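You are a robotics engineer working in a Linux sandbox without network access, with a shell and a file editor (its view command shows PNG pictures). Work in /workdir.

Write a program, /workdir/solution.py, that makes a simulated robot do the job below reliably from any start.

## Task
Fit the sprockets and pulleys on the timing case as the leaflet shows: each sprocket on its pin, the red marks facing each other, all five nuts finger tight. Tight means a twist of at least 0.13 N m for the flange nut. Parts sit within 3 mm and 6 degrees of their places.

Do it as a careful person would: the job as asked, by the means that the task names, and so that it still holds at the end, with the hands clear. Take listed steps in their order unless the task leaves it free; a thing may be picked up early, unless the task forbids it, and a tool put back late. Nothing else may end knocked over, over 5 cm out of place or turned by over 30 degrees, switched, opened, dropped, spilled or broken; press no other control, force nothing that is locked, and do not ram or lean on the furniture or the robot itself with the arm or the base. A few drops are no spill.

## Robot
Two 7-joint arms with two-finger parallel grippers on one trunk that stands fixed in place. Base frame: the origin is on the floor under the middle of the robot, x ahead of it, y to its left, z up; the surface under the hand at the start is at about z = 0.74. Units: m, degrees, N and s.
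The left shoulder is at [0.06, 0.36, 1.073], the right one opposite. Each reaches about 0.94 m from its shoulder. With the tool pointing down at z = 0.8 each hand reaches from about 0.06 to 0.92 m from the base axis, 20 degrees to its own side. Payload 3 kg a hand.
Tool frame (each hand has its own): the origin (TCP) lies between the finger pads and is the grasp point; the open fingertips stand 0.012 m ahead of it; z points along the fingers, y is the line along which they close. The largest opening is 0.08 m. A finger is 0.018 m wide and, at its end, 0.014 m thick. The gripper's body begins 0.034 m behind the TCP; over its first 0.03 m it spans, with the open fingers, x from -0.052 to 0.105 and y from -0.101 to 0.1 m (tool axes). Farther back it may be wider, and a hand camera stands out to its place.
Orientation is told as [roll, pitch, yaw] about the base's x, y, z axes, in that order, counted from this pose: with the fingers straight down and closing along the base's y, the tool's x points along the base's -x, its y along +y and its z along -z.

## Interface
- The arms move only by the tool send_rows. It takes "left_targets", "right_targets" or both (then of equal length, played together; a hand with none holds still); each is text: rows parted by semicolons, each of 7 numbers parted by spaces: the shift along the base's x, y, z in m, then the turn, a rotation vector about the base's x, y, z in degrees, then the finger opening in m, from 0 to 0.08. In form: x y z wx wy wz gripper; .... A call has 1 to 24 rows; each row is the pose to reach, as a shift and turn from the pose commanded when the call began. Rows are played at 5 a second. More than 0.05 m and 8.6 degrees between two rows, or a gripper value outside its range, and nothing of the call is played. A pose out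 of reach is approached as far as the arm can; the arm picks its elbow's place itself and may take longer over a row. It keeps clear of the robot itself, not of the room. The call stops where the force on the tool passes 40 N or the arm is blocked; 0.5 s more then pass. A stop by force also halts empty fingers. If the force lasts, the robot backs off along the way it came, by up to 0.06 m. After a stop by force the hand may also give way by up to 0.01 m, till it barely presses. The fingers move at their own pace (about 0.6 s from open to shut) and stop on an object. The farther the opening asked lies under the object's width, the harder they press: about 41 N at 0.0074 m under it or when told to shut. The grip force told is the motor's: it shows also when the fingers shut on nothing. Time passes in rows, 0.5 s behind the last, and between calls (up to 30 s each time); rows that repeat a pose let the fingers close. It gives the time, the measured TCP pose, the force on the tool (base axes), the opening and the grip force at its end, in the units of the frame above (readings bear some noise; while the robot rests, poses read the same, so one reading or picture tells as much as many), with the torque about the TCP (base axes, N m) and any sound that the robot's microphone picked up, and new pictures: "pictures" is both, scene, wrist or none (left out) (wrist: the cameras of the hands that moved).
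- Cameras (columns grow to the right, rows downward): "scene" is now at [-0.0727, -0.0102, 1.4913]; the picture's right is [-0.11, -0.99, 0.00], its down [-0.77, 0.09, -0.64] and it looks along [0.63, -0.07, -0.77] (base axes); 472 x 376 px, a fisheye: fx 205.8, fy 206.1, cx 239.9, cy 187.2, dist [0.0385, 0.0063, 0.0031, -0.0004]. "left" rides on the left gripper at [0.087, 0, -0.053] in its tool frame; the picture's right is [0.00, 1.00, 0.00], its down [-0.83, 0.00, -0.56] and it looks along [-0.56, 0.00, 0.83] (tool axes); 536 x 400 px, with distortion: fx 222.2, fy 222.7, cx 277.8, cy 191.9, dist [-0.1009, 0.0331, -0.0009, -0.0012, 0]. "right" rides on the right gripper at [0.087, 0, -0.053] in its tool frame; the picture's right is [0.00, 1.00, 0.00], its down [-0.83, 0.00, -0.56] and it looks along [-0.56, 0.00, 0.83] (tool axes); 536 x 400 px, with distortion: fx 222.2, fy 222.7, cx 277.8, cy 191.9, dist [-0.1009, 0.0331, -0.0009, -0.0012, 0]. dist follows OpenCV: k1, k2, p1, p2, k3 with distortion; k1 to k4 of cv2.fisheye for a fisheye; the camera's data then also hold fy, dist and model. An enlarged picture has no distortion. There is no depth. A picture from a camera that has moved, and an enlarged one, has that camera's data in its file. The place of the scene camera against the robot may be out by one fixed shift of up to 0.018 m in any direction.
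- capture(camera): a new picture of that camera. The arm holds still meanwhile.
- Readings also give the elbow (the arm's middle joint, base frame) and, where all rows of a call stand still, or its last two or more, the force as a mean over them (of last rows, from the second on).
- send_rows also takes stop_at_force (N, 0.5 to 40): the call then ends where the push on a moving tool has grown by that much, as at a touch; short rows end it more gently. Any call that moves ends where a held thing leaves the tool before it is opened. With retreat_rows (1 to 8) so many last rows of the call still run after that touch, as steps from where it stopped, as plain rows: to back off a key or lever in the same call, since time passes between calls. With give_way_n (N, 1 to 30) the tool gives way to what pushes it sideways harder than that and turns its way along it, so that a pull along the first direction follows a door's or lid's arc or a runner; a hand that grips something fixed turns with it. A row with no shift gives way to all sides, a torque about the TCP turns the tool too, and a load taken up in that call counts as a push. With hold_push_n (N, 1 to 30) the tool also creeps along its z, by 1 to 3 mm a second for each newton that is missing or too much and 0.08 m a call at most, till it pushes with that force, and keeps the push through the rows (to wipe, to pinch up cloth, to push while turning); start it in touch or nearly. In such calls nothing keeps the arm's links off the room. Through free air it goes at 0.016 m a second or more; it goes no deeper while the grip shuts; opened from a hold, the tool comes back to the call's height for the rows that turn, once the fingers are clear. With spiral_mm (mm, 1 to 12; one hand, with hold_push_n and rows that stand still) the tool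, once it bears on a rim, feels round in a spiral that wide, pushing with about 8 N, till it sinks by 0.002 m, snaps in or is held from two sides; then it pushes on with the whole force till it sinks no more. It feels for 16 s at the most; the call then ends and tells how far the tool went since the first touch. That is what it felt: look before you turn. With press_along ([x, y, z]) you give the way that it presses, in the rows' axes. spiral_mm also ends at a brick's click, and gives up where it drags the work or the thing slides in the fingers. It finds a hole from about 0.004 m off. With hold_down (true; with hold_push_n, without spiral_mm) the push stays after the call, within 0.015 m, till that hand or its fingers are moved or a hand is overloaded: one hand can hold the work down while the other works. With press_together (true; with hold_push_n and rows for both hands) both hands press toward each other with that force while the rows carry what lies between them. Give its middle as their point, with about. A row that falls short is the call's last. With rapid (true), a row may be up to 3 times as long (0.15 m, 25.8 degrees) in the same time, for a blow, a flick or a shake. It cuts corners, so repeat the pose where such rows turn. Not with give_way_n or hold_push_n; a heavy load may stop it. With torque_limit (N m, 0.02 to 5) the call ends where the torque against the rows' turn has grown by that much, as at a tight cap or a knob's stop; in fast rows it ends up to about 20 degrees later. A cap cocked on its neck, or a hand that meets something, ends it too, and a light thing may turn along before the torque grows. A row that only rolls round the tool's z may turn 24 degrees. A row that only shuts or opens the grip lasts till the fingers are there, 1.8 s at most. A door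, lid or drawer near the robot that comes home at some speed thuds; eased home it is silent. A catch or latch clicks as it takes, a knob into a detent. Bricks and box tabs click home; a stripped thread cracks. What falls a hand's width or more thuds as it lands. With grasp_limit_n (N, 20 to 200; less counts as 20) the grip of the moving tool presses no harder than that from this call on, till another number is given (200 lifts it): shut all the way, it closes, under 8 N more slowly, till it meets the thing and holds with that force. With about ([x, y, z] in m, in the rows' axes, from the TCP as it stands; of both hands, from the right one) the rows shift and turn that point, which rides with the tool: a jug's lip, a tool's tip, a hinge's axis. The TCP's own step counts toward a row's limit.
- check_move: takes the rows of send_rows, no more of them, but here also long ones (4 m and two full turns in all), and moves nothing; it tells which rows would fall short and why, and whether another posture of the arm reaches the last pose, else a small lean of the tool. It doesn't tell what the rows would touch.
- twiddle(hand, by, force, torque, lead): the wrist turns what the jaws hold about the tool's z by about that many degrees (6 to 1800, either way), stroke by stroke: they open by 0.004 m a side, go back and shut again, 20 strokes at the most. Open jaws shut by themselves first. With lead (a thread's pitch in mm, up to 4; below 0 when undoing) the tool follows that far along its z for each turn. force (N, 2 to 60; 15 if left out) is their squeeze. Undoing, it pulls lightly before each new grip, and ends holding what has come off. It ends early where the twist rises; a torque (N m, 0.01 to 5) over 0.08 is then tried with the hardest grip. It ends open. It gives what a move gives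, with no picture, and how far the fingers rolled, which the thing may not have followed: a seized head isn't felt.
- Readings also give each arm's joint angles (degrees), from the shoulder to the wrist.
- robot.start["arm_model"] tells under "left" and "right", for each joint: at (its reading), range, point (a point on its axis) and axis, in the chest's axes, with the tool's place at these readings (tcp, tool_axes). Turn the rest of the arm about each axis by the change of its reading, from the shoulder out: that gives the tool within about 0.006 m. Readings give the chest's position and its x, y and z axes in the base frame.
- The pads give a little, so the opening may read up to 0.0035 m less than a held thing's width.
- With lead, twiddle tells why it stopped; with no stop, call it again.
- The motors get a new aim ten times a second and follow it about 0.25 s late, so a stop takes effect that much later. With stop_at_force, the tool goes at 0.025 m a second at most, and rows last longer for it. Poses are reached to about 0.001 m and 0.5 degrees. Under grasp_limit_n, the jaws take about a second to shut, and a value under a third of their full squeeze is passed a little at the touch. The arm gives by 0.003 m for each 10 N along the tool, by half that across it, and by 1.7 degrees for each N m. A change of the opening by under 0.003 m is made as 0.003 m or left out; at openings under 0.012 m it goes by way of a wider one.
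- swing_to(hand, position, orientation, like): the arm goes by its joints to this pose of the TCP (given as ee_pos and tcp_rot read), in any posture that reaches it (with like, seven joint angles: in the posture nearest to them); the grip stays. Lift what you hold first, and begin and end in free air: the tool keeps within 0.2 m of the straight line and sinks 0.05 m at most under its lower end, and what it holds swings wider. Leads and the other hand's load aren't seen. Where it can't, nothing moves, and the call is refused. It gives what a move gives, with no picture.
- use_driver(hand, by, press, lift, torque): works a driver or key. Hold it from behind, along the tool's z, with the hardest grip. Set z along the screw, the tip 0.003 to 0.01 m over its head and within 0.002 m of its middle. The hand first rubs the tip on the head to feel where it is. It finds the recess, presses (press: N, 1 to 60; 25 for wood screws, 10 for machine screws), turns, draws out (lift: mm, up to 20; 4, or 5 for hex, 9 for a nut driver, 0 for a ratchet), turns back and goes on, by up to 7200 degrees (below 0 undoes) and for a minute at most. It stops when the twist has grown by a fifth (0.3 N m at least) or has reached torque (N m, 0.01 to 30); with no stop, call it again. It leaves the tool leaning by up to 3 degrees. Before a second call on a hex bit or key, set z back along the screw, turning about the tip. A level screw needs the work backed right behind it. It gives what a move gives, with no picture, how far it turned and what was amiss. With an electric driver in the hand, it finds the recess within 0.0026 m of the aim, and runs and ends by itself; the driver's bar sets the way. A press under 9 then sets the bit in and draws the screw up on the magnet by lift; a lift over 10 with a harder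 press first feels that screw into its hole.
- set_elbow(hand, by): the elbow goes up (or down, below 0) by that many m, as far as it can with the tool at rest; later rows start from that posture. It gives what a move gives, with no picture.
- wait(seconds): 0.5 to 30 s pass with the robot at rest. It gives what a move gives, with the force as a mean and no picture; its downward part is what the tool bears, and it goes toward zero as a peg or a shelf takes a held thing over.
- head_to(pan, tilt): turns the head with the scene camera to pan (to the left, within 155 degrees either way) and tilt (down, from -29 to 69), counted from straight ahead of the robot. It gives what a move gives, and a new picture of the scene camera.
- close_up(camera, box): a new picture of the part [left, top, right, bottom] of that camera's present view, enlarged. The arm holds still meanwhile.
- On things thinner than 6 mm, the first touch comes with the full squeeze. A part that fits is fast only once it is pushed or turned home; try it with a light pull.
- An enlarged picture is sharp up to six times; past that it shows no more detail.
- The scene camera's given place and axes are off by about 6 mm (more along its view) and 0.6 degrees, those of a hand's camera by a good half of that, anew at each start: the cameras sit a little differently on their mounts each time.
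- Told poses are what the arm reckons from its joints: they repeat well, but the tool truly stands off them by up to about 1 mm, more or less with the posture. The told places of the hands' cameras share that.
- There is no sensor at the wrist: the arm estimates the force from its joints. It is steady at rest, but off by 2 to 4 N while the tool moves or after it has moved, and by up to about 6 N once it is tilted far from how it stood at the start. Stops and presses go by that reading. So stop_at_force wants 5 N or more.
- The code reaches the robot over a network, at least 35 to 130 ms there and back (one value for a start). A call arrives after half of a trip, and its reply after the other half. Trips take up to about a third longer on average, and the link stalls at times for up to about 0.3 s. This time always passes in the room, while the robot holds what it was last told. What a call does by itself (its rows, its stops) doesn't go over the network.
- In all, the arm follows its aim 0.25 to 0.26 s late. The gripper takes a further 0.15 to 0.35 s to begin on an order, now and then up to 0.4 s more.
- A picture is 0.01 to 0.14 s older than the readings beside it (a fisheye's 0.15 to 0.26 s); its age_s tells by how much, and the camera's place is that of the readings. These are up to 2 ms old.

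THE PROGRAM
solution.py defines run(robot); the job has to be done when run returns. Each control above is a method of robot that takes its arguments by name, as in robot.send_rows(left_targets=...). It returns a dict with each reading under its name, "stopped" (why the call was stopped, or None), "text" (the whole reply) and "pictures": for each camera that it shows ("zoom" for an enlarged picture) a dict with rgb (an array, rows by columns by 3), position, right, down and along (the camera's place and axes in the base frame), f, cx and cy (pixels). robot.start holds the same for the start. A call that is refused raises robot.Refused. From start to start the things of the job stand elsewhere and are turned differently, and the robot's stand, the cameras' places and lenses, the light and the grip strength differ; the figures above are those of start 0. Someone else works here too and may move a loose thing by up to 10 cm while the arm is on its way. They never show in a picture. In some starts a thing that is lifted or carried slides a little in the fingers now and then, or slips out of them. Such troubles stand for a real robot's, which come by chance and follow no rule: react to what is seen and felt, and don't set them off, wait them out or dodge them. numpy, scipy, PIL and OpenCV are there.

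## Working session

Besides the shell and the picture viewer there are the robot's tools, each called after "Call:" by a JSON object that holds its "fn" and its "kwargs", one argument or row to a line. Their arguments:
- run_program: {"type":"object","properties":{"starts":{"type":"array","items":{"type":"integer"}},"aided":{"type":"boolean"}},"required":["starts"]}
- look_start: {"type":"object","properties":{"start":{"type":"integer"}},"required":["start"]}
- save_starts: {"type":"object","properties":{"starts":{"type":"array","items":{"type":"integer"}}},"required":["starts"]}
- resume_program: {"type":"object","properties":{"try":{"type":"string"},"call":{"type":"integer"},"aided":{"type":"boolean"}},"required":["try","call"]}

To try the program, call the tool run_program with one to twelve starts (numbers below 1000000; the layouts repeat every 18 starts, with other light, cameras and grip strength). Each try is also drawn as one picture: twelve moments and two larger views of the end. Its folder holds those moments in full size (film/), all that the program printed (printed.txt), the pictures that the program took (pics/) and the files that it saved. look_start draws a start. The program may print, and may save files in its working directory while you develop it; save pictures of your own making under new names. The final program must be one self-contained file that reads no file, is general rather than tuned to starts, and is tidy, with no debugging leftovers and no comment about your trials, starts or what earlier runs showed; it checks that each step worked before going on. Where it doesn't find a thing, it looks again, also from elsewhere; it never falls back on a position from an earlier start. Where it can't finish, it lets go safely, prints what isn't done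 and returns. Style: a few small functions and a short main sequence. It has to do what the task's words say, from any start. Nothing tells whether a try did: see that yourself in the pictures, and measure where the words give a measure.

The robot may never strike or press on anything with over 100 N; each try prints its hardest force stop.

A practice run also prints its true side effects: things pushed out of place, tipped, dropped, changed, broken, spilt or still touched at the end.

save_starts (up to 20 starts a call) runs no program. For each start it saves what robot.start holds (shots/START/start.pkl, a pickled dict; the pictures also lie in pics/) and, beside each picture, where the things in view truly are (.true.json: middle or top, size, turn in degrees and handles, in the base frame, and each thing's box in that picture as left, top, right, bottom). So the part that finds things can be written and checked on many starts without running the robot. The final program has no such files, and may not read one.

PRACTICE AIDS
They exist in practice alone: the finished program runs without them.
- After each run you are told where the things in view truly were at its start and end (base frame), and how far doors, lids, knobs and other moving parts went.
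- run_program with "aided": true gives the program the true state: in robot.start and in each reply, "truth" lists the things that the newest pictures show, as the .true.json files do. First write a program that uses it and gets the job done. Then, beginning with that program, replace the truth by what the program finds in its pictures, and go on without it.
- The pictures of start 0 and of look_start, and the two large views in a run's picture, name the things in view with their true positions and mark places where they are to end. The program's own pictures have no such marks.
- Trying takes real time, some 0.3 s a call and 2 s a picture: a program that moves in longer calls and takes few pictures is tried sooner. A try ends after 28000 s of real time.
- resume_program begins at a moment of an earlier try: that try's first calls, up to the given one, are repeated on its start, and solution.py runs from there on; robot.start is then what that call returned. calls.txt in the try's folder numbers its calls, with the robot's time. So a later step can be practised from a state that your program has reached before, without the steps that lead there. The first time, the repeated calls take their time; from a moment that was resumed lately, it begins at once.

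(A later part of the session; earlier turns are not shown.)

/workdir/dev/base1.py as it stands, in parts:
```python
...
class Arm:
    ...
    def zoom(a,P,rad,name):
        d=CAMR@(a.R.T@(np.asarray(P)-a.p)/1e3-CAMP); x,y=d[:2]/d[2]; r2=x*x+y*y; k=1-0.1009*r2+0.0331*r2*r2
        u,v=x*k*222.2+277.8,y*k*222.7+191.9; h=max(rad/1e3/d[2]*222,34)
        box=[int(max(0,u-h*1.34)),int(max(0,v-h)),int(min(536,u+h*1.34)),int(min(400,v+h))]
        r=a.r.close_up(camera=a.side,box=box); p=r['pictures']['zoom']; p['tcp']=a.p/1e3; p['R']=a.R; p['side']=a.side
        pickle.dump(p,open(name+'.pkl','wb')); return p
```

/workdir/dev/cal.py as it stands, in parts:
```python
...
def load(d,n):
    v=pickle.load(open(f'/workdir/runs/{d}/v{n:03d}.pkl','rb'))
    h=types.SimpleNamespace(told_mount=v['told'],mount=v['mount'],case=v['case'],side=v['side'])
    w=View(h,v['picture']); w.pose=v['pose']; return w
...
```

View /workdir/pics/t.png

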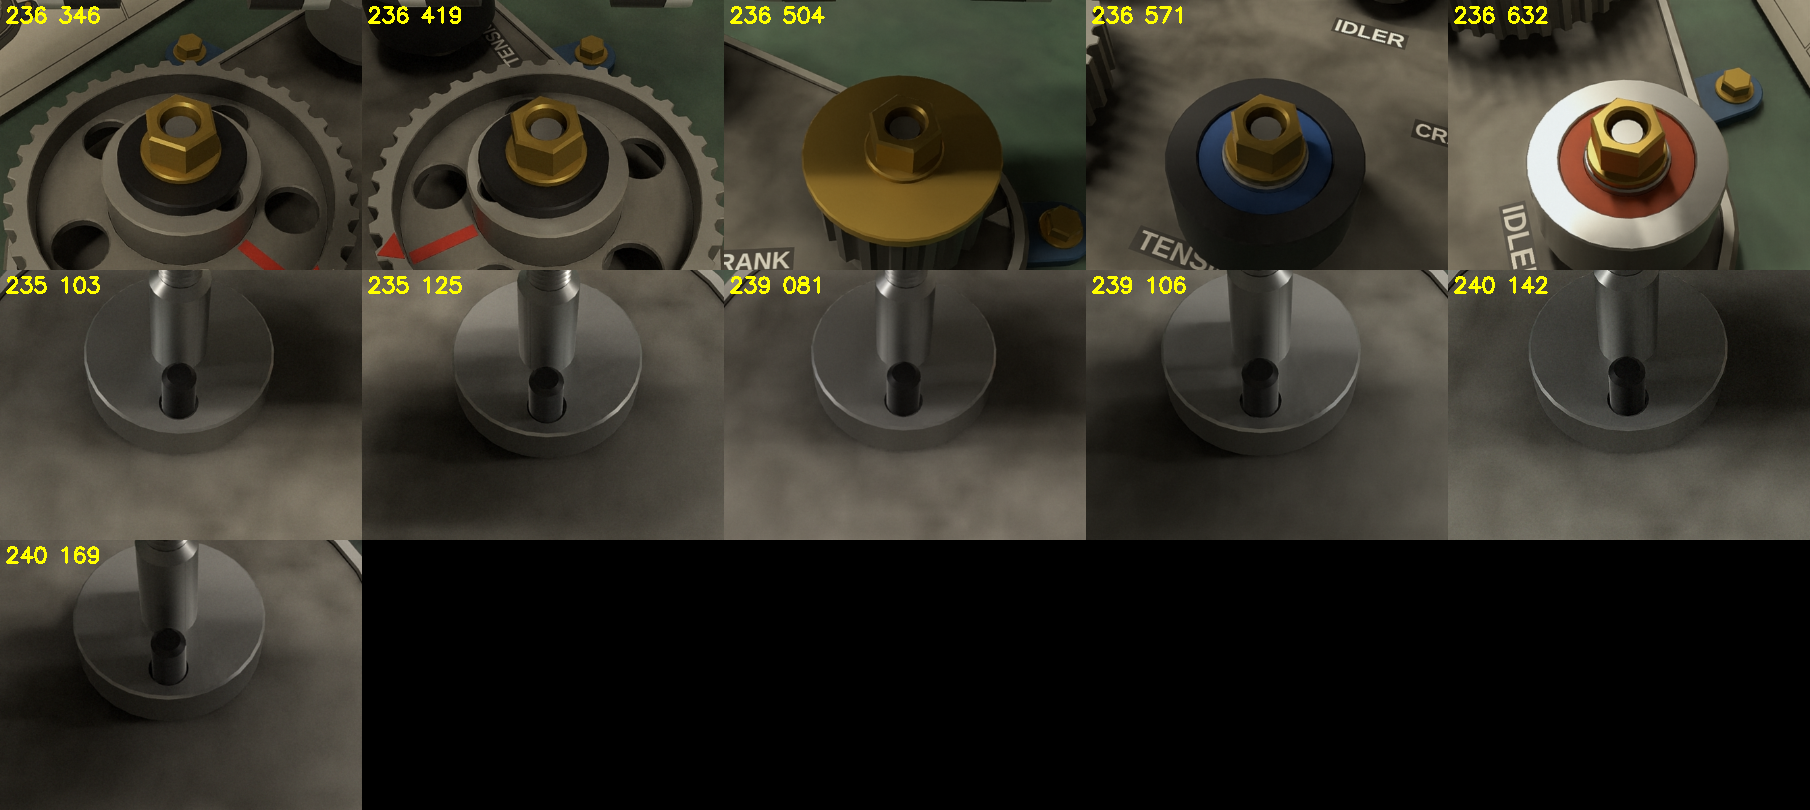

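View /workdir/runs/044_start234/film.png

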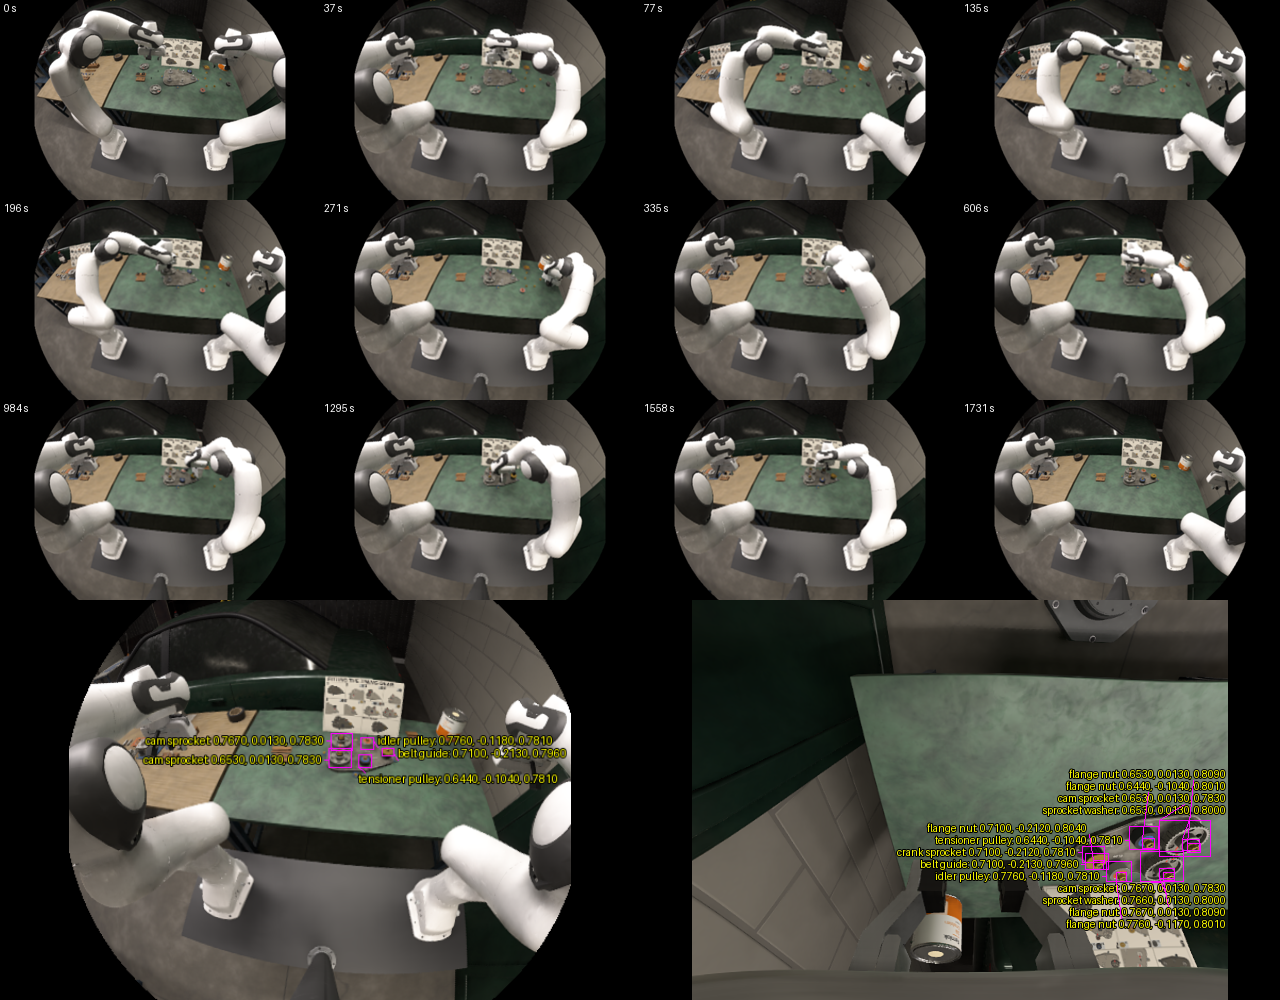

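Call:
{"fn": "run_program", "kwargs": {
  "starts": [242,243,244,245,246,247]
}}

```text
start 242: the program ran to its end; ended at 1556 s after 577 calls; force stops 0; side effects: none; picture: runs/045_start242/film.png
truly, at the start (base frame, m): drive pin middle [0.608, 0.493, 0.752], turned 178.0 degrees; cam sprocket middle [0.445, 0.122, 0.755], turned -73.0 degrees; sprocket washer middle [0.768, 0.308, 0.756], turned -116.0 degrees; drive pin middle [0.747, 0.126, 0.752], turned -88.0 degrees; cam sprocket middle [0.601, 0.214, 0.755], turned -83.0 degrees; sprocket washer middle [0.743, 0.257, 0.756], turned -116.0 degrees; crank sprocket middle [0.645, -0.412, 0.753], turned 94.0 degrees; belt guide middle [0.676, -0.288, 0.756], turned -102.0 degrees; idler pulley middle [0.709, -0.181, 0.753], turned 55.0 degrees; tensioner pulley middle [0.56, -0.418, 0.753], turned 65.0 degrees; flange nut middle [0.39, -0.381, 0.746], turned -123.0 degrees; flange nut middle [0.817, -0.426, 0.746], turned 131.0 degrees; flange nut middle [0.765, -0.399, 0.746], turned -74.0 degrees; flange nut middle [0.41, -0.05, 0.746], turned -93.0 degrees; flange nut middle [0.554, -0.507, 0.746], turned -39.0 degrees; guide rest middle [0.676, -0.288, 0.747], turned -102.0 degrees
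truly, at the end (base frame, m): drive pin middle [0.569, 0.063, 0.768], turned -12.0 degrees; cam sprocket middle [0.553, 0.063, 0.783], turned -1.0 degrees; sprocket washer middle [0.554, 0.063, 0.8], turned -136.0 degrees; drive pin middle [0.651, 0.063, 0.768], turned -84.0 degrees; cam sprocket middle [0.667, 0.063, 0.783], turned -178.0 degrees; sprocket washer middle [0.667, 0.064, 0.8], turned -157.0 degrees; crank sprocket middle [0.61, -0.162, 0.781], turned -88.0 degrees; belt guide middle [0.61, -0.162, 0.796], turned -83.0 degrees; idler pulley middle [0.676, -0.067, 0.781], turned 65.0 degrees; tensioner pulley middle [0.544, -0.054, 0.781], turned 105.0 degrees; flange nut middle [0.553, 0.063, 0.809], turned -133.0 degrees; flange nut middle [0.676, -0.067, 0.801], turned -130.0 degrees; flange nut middle [0.61, -0.162, 0.804], turned -92.0 degrees; flange nut middle [0.667, 0.063, 0.809], turned -132.0 degrees; flange nut middle [0.544, -0.054, 0.801], turned -1.0 degrees; pin rack middle [0.55, 0.345, 0.748], turned -90.0 degrees
cam sprocket at the far cam stud: the left hand was stopped: stopped in row 5 (left hand): the held thing left the tool; the commanded pose is now the measured one

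start 243: the program ran to its end; ended at 1713 s after 604 calls; force stops 0; side effects: none; picture: runs/045_start243/film.png
truly, at the start (base frame, m): drive pin middle [0.631, 0.492, 0.752], turned -64.0 degrees; cam sprocket middle [0.454, 0.238, 0.755], turned 135.0 degrees; sprocket washer middle [0.765, 0.424, 0.756], turned -79.0 degrees; drive pin middle [0.673, 0.449, 0.752], turned 142.0 degrees; cam sprocket middle [0.625, 0.325, 0.755], turned 90.0 degrees; sprocket washer middle [0.775, 0.369, 0.756], turned -79.0 degrees; crank sprocket middle [0.496, -0.006, 0.753], turned 74.0 degrees; belt guide middle [0.728, -0.246, 0.756], turned -101.0 degrees; idler pulley middle [0.544, -0.367, 0.753], turned -7.0 degrees; tensioner pulley middle [0.705, -0.071, 0.753], turned -85.0 degrees; flange nut middle [0.912, -0.262, 0.746], turned -3.0 degrees; flange nut middle [0.469, -0.191, 0.746], turned 82.0 degrees; flange nut middle [0.637, -0.172, 0.746], turned -169.0 degrees; flange nut middle [0.445, -0.137, 0.746], turned 62.0 degrees; flange nut middle [0.469, -0.083, 0.746], turned -29.0 degrees; pin rack middle [0.55, 0.445, 0.748], turned -90.0 degrees
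truly, at the end (base frame, m): drive pin middle [0.569, 0.163, 0.768], turned 101.0 degrees; cam sprocket middle [0.553, 0.163, 0.783], turned 0.0 degrees; sprocket washer middle [0.554, 0.163, 0.8], turned -98.0 degrees; drive pin middle [0.651, 0.163, 0.768], turned 142.0 degrees; cam sprocket middle [0.667, 0.163, 0.783], turned 177.0 degrees; sprocket washer middle [0.667, 0.162, 0.8], turned -50.0 degrees; crank sprocket middle [0.61, -0.062, 0.781], turned -89.0 degrees; belt guide middle [0.61, -0.061, 0.796], turned -81.0 degrees; idler pulley middle [0.676, 0.033, 0.781], turned 23.0 degrees; tensioner pulley middle [0.544, 0.046, 0.781], turned -96.0 degrees; flange nut middle [0.676, 0.033, 0.801], turned -60.0 degrees; flange nut middle [0.544, 0.046, 0.801], turned 120.0 degrees; flange nut middle [0.61, -0.062, 0.804], turned 105.0 degrees; flange nut middle [0.553, 0.163, 0.809], turned 55.0 degrees; flange nut middle [0.667, 0.163, 0.809], turned -64.0 degrees; pin rack middle [0.55, 0.445, 0.748], turned -90.0 degrees

start 244: the program ran to its end; ended at 1761 s after 665 calls; force stops 0; side effects: none; picture: runs/045_start244/film.png
truly, at the start (base frame, m): drive pin middle [0.806, 0.434, 0.752], turned 31.0 degrees; cam sprocket middle [0.475, 0.218, 0.755], turned -60.0 degrees; sprocket washer middle [0.725, 0.487, 0.756], turned -68.0 degrees; drive pin middle [0.555, 0.35, 0.752], turned -111.0 degrees; cam sprocket middle [0.66, 0.323, 0.755], turned -83.0 degrees; sprocket washer middle [0.746, 0.435, 0.756], turned -68.0 degrees; crank sprocket middle [0.526, -0.221, 0.753], turned 108.0 degrees; belt guide middle [0.744, -0.279, 0.756], turned -122.0 degrees; idler pulley middle [0.46, -0.023, 0.753], turned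 -143.0 degrees; tensioner pulley middle [0.638, -0.462, 0.753], turned -77.0 degrees; flange nut middle [0.785, 0.02, 0.746], turned 40.0 degrees; flange nut middle [0.453, -0.235, 0.746], turned 127.0 degrees; flange nut middle [0.53, -0.025, 0.746], turned -168.0 degrees; flange nut middle [0.611, -0.202, 0.746], turned 81.0 degrees; flange nut middle [0.739, -0.145, 0.746], turned 21.0 degrees; pin rack middle [0.6, 0.445, 0.748], turned -90.0 degrees
truly, at the end (base frame, m): drive pin middle [0.619, 0.163, 0.768], turned -150.0 degrees; cam sprocket middle [0.603, 0.163, 0.783], turned 2.0 degrees; sprocket washer middle [0.603, 0.163, 0.8], turned -98.0 degrees; drive pin middle [0.701, 0.163, 0.768], turned -119.0 degrees; cam sprocket middle [0.717, 0.163, 0.783], turned -179.0 degrees; sprocket washer middle [0.717, 0.162, 0.8], turned -7.0 degrees; crank sprocket middle [0.66, -0.062, 0.781], turned -89.0 degrees; belt guide middle [0.66, -0.063, 0.796], turned -105.0 degrees; idler pulley middle [0.726, 0.033, 0.781], turned -153.0 degrees; tensioner pulley middle [0.594, 0.046, 0.781], turned -27.0 degrees; flange nut middle [0.603, 0.163, 0.809], turned -13.0 degrees; flange nut middle [0.726, 0.033, 0.801], turned 120.0 degrees; flange nut middle [0.717, 0.163, 0.809], turned 107.0 degrees; flange nut middle [0.594, 0.046, 0.801], turned 70.0 degrees; flange nut middle [0.66, -0.062, 0.804], turned 37.0 degrees; pin rack middle [0.6, 0.445, 0.748], turned -90.0 degrees
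crank sprocket at the crank stud: no good grip of it is to be had
flange nut at the far cam stud: it does not come tight

start 245: the program ran to its end; ended at 1577 s after 576 calls; force stops 0; side effects: none; picture: runs/045_start245/film.png
truly, at the start (base frame, m): drive pin middle [0.658, 0.36, 0.752], turned -158.0 degrees; cam sprocket middle [0.357, 0.282, 0.755], turned -58.0 degrees; sprocket washer middle [0.668, 0.508, 0.756], turned -69.0 degrees; drive pin middle [0.751, 0.254, 0.752], turned 175.0 degrees; cam sprocket middle [0.577, 0.314, 0.755], turned -97.0 degrees; sprocket washer middle [0.687, 0.456, 0.756], turned -69.0 degrees; crank sprocket middle [0.529, -0.063, 0.753], turned 20.0 degrees; belt guide middle [0.715, -0.25, 0.756], turned -102.0 degrees; idler pulley middle [0.62, -0.226, 0.753], turned -111.0 degrees; tensioner pulley middle [0.383, -0.133, 0.753], turned -155.0 degrees; flange nut middle [0.41, -0.029, 0.746], turned -169.0 degrees; flange nut middle [0.546, -0.284, 0.746], turned 89.0 degrees; flange nut middle [0.748, -0.349, 0.746], turned -127.0 degrees; flange nut middle [0.651, -0.145, 0.746], turned 7.0 degrees; flange nut middle [0.908, -0.189, 0.746], turned -133.0 degrees; guide rest middle [0.715, -0.25, 0.747], turned -102.0 degrees
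truly, at the end (base frame, m): drive pin middle [0.569, 0.163, 0.768], turned 15.0 degrees; cam sprocket middle [0.553, 0.163, 0.783], turned 0.0 degrees; sprocket washer middle [0.553, 0.163, 0.8], turned -99.0 degrees; drive pin middle [0.651, 0.163, 0.768], turned 180.0 degrees; cam sprocket middle [0.667, 0.163, 0.783], turned -180.0 degrees; sprocket washer middle [0.666, 0.163, 0.8], turned -60.0 degrees; crank sprocket middle [0.61, -0.062, 0.781], turned -88.0 degrees; belt guide middle [0.61, -0.062, 0.796], turned -83.0 degrees; idler pulley middle [0.676, 0.033, 0.781], turned -92.0 degrees; tensioner pulley middle [0.544, 0.046, 0.781], turned -154.0 degrees; flange nut middle [0.553, 0.163, 0.809], turned 174.0 degrees; flange nut middle [0.61, -0.062, 0.804], turned 95.0 degrees; flange nut middle [0.676, 0.033, 0.801], turned -119.0 degrees; flange nut middle [0.667, 0.163, 0.809], turned -15.0 degrees; flange nut middle [0.544, 0.046, 0.801], turned -111.0 degrees; pin rack middle [0.55, 0.445, 0.748], turned -90.0 degrees

start 246: the program ran to its end; ended at 1618 s after 589 calls; force stops 0; side effects: none; picture: runs/045_start246/film.png
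truly, at the start (base frame, m): drive pin middle [0.549, 0.344, 0.752], turned -27.0 degrees; cam sprocket middle [0.484, 0.127, 0.755], turned -122.0 degrees; sprocket washer middle [0.774, 0.192, 0.756], turned -90.0 degrees; drive pin middle [0.901, 0.262, 0.752], turned 128.0 degrees; cam sprocket middle [0.66, 0.127, 0.755], turned -88.0 degrees; sprocket washer middle [0.773, 0.136, 0.756], turned -90.0 degrees; crank sprocket middle [0.578, -0.33, 0.753], turned 133.0 degrees; belt guide middle [0.784, -0.491, 0.756], turned -106.0 degrees; idler pulley middle [0.498, -0.224, 0.753], turned -53.0 degrees; tensioner pulley middle [0.92, -0.421, 0.753], turned 47.0 degrees; flange nut middle [0.723, -0.364, 0.746], turned 180.0 degrees; flange nut middle [0.699, -0.308, 0.746], turned 87.0 degrees; flange nut middle [0.768, -0.378, 0.746], turned -32.0 degrees; flange nut middle [0.7, -0.596, 0.746], turned 87.0 degrees; flange nut middle [0.595, -0.427, 0.746], turned -152.0 degrees; pin rack middle [0.6, 0.245, 0.748], turned -90.0 degrees
truly, at the end (base frame, m): drive pin middle [0.619, -0.037, 0.768], turned 151.0 degrees; cam sprocket middle [0.603, -0.037, 0.783], turned 2.0 degrees; sprocket washer middle [0.603, -0.037, 0.8], turned -110.0 degrees; drive pin middle [0.701, -0.037, 0.768], turned 69.0 degrees; cam sprocket middle [0.717, -0.037, 0.783], turned -179.0 degrees; sprocket washer middle [0.717, -0.037, 0.8], turned -80.0 degrees; crank sprocket middle [0.66, -0.262, 0.781], turned -93.0 degrees; belt guide middle [0.659, -0.262, 0.796], turned -85.0 degrees; idler pulley middle [0.726, -0.167, 0.781], turned -53.0 degrees; tensioner pulley middle [0.594, -0.154, 0.781], turned 67.0 degrees; flange nut middle [0.603, -0.037, 0.809],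 turned -138.0 degrees; flange nut middle [0.717, -0.037, 0.809], turned 149.0 degrees; flange nut middle [0.66, -0.262, 0.804], turned -36.0 degrees; flange nut middle [0.726, -0.167, 0.801], turned 110.0 degrees; flange nut middle [0.594, -0.154, 0.801], turned -130.0 degrees

start 247: the program ran to its end; ended at 2172 s after 887 calls; force stops 1, the hardest at 40 N; side effects: none; picture: runs/045_start247/film.png
truly, at the start (base frame, m): drive pin middle [0.528, 0.113, 0.752], turned 74.0 degrees; cam sprocket middle [0.428, 0.239, 0.755], turned -163.0 degrees; sprocket washer middle [0.681, 0.402, 0.756], turned -87.0 degrees; drive pin middle [0.555, 0.268, 0.752], turned 180.0 degrees; cam sprocket middle [0.806, 0.421, 0.755], turned 119.0 degrees; sprocket washer middle [0.684, 0.346, 0.756], turned -87.0 degrees; crank sprocket middle [0.618, -0.118, 0.753], turned 67.0 degrees; belt guide middle [0.779, -0.284, 0.756], turned -91.0 degrees; idler pulley middle [0.697, -0.406, 0.753], turned 107.0 degrees; tensioner pulley middle [0.436, -0.243, 0.753], turned 83.0 degrees; flange nut middle [0.868, -0.176, 0.746], turned 90.0 degrees; flange nut middle [0.488, -0.025, 0.746], turned -81.0 degrees; flange nut middle [0.665, -0.179, 0.746], turned 105.0 degrees; flange nut middle [0.649, -0.275, 0.746], turned 49.0 degrees; flange nut middle [0.789, -0.17, 0.746], turned -32.0 degrees; washer rest middle [0.682, 0.374, 0.747], turned -87.0 degrees
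truly, at the end (base frame, m): drive pin middle [0.619, 0.163, 0.768], turned -81.0 degrees; cam sprocket middle [0.603, 0.163, 0.783], turned 1.0 degrees; sprocket washer middle [0.603, 0.163, 0.8], turned -107.0 degrees; drive pin middle [0.701, 0.163, 0.768], turned -167.0 degrees; cam sprocket middle [0.717, 0.163, 0.783], turned 179.0 degrees; sprocket washer middle [0.717, 0.162, 0.8], turned -58.0 degrees; crank sprocket middle [0.66, -0.062, 0.781], turned -91.0 degrees; belt guide middle [0.66, -0.062, 0.796], turned -85.0 degrees; idler pulley middle [0.726, 0.033, 0.781], turned 142.0 degrees; tensioner pulley middle [0.594, 0.046, 0.781], turned 101.0 degrees; flange nut middle [0.726, 0.033, 0.801], turned 60.0 degrees; flange nut middle [0.717, 0.163, 0.809], turned -130.0 degrees; flange nut middle [0.603, 0.163, 0.809], turned -73.0 degrees; flange nut middle [0.594, 0.046, 0.801], turned -51.0 degrees; flange nut middle [0.66, -0.062, 0.804], turned -34.0 degrees; pin rack middle [0.6, 0.445, 0.748], turned -90.0 degrees
flange nut at the near cam stud: the fingers did not get hold of it
flange nut at the crank stud: it does not go on
flange nut at the crank stud: it does not come tight
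flange nut at the crank stud: it does not go on
```

```bash
cd /workdir/dev; for s in 244 247; do echo == $s; grep twiddle ../runs/045_start$s/calls.txt | awk '{printf "%s@%s ", $1,$2} END {print ""}'; done; python - <<'E'
import glob,json,cv2,numpy as np
def looks(run,x,y,z):
    for f in sorted(glob.glob('/workdir/runs/%s/pics/*zoom.json'%run)):
        c=json.load(open(f)); d=np.array([x,y,z])/1e3-c['position']; w=d@c['along']
        u,v=c['f']*(d@c['right'])/w+c['cx'],c['f']*(d@c['down'])/w+c['cy']
        if c['f']>500 and .11<w<.23 and abs(u-268)<60 and abs(v-200)<70: yield f
T=[]
for run,p,n in (('045_start247',(660,-62,804),7),('045_start244',(717,163,809),3)):
    for f in list(looks(run,*p))[-n:]:
        im=cv2.resize(cv2.imread(f[:-4]+'png')[::-1,::-1],(380,284)); cv2.putText(im,run[9:]+' '+f.split('/')[-1][:3],(5,22),0,.7,(0,255,255),2); T.append(im)
while len(T)%5: T.append(T[0]*0)
cv2.imwrite('/workdir/pics/t.png',np.vstack([np.hstack(T[i:i+5]) for i in range(0,len(T),5)]))
E
cd ..; md5sum solution.py runs/045_start247/solution.py runs/044_start230/solution.py; grep -nE "open\(|pickle|truth|import " solution.py; grep -n "print(" solution.py
```

```text
== 244
297@560.6 316@629.1 335@717.1 353@746.3 371@775.4 402@830.4 428@923.3 446@991.4 465@1067.1 490@1155.2 508@1221.2 527@1297.1 552@1381.3 570@1447.4 589@1515.5 616@1604.5 634@1670.5 653@1744.7 
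== 247
259@499.7 278@568.3 297@643.5 358@806.6 376@873.9 395@951.4 419@1036.5 437@1102.8 456@1178.1 553@1380.1 571@1398.7 590@1420.0 609@1441.4 628@1462.6 660@1516.7 729@1647.0 762@1760.7 780@1827.0 799@1895.0 839@2015.3 857@2082.6 876@2156.9 
3a716bf58a4e847aa73e714a2bd057a9  solution.py
3a716bf58a4e847aa73e714a2bd057a9  runs/045_start247/solution.py
3a716bf58a4e847aa73e714a2bd057a9  runs/044_start230/solution.py
6:from collections import namedtuple
7:from contextlib import suppress
8:from functools import cached_property
9:from itertools import product
10:from operator import itemgetter
12:import cv2
13:import numpy as np
14:from scipy.optimize import least_squares
15:from scipy.spatial.transform import Rotation
677:def footprint(polygon):
750:        leaflets = [footprint(polygon) for polygon in sorted(regions(pale > 0.3, 16000), key=cv2.contourArea)[-1:]]
1279:                print(f'{seat.kind.name} at the {seat.where} stud: {trouble}')
1293:        print(f'Stopped: {trouble}. Not fitted: {", ".join(missing)}.')
```

View /workdir/pics/t.png

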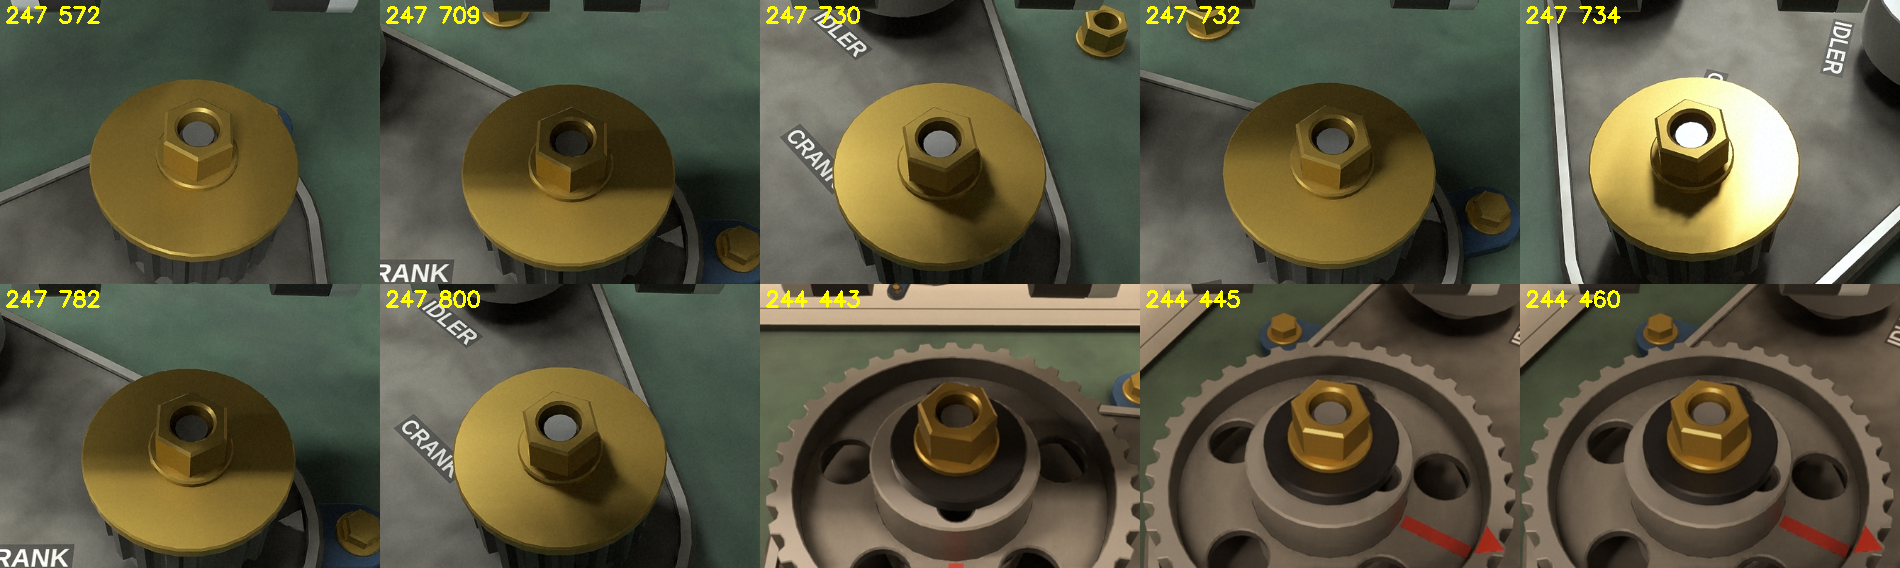

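```bash
cd /workdir; md5sum solution.py dev/main.py dev/main_v9.py; wc -l solution.py; ls runs | tail -25; cat runs/045_start247/printed.txt
```

```text
3a716bf58a4e847aa73e714a2bd057a9  solution.py
3a716bf58a4e847aa73e714a2bd057a9  dev/main.py
3a716bf58a4e847aa73e714a2bd057a9  dev/main_v9.py
1296 solution.py
042_start223
042_start224
042_start225
042_start226
042_start227
042_start228
042_start229
044_start230
044_start231
044_start232
044_start233
044_start234
044_start235
044_start236
044_start237
044_start238
044_start239
044_start240
044_start241
045_start242
045_start243
045_start244
045_start245
045_start246
045_start247
flange nut at the near cam stud: the fingers did not get hold of it
flange nut at the crank stud: it does not go on
flange nut at the crank stud: it does not come tight
flange nut at the crank stud: it does not go on
```

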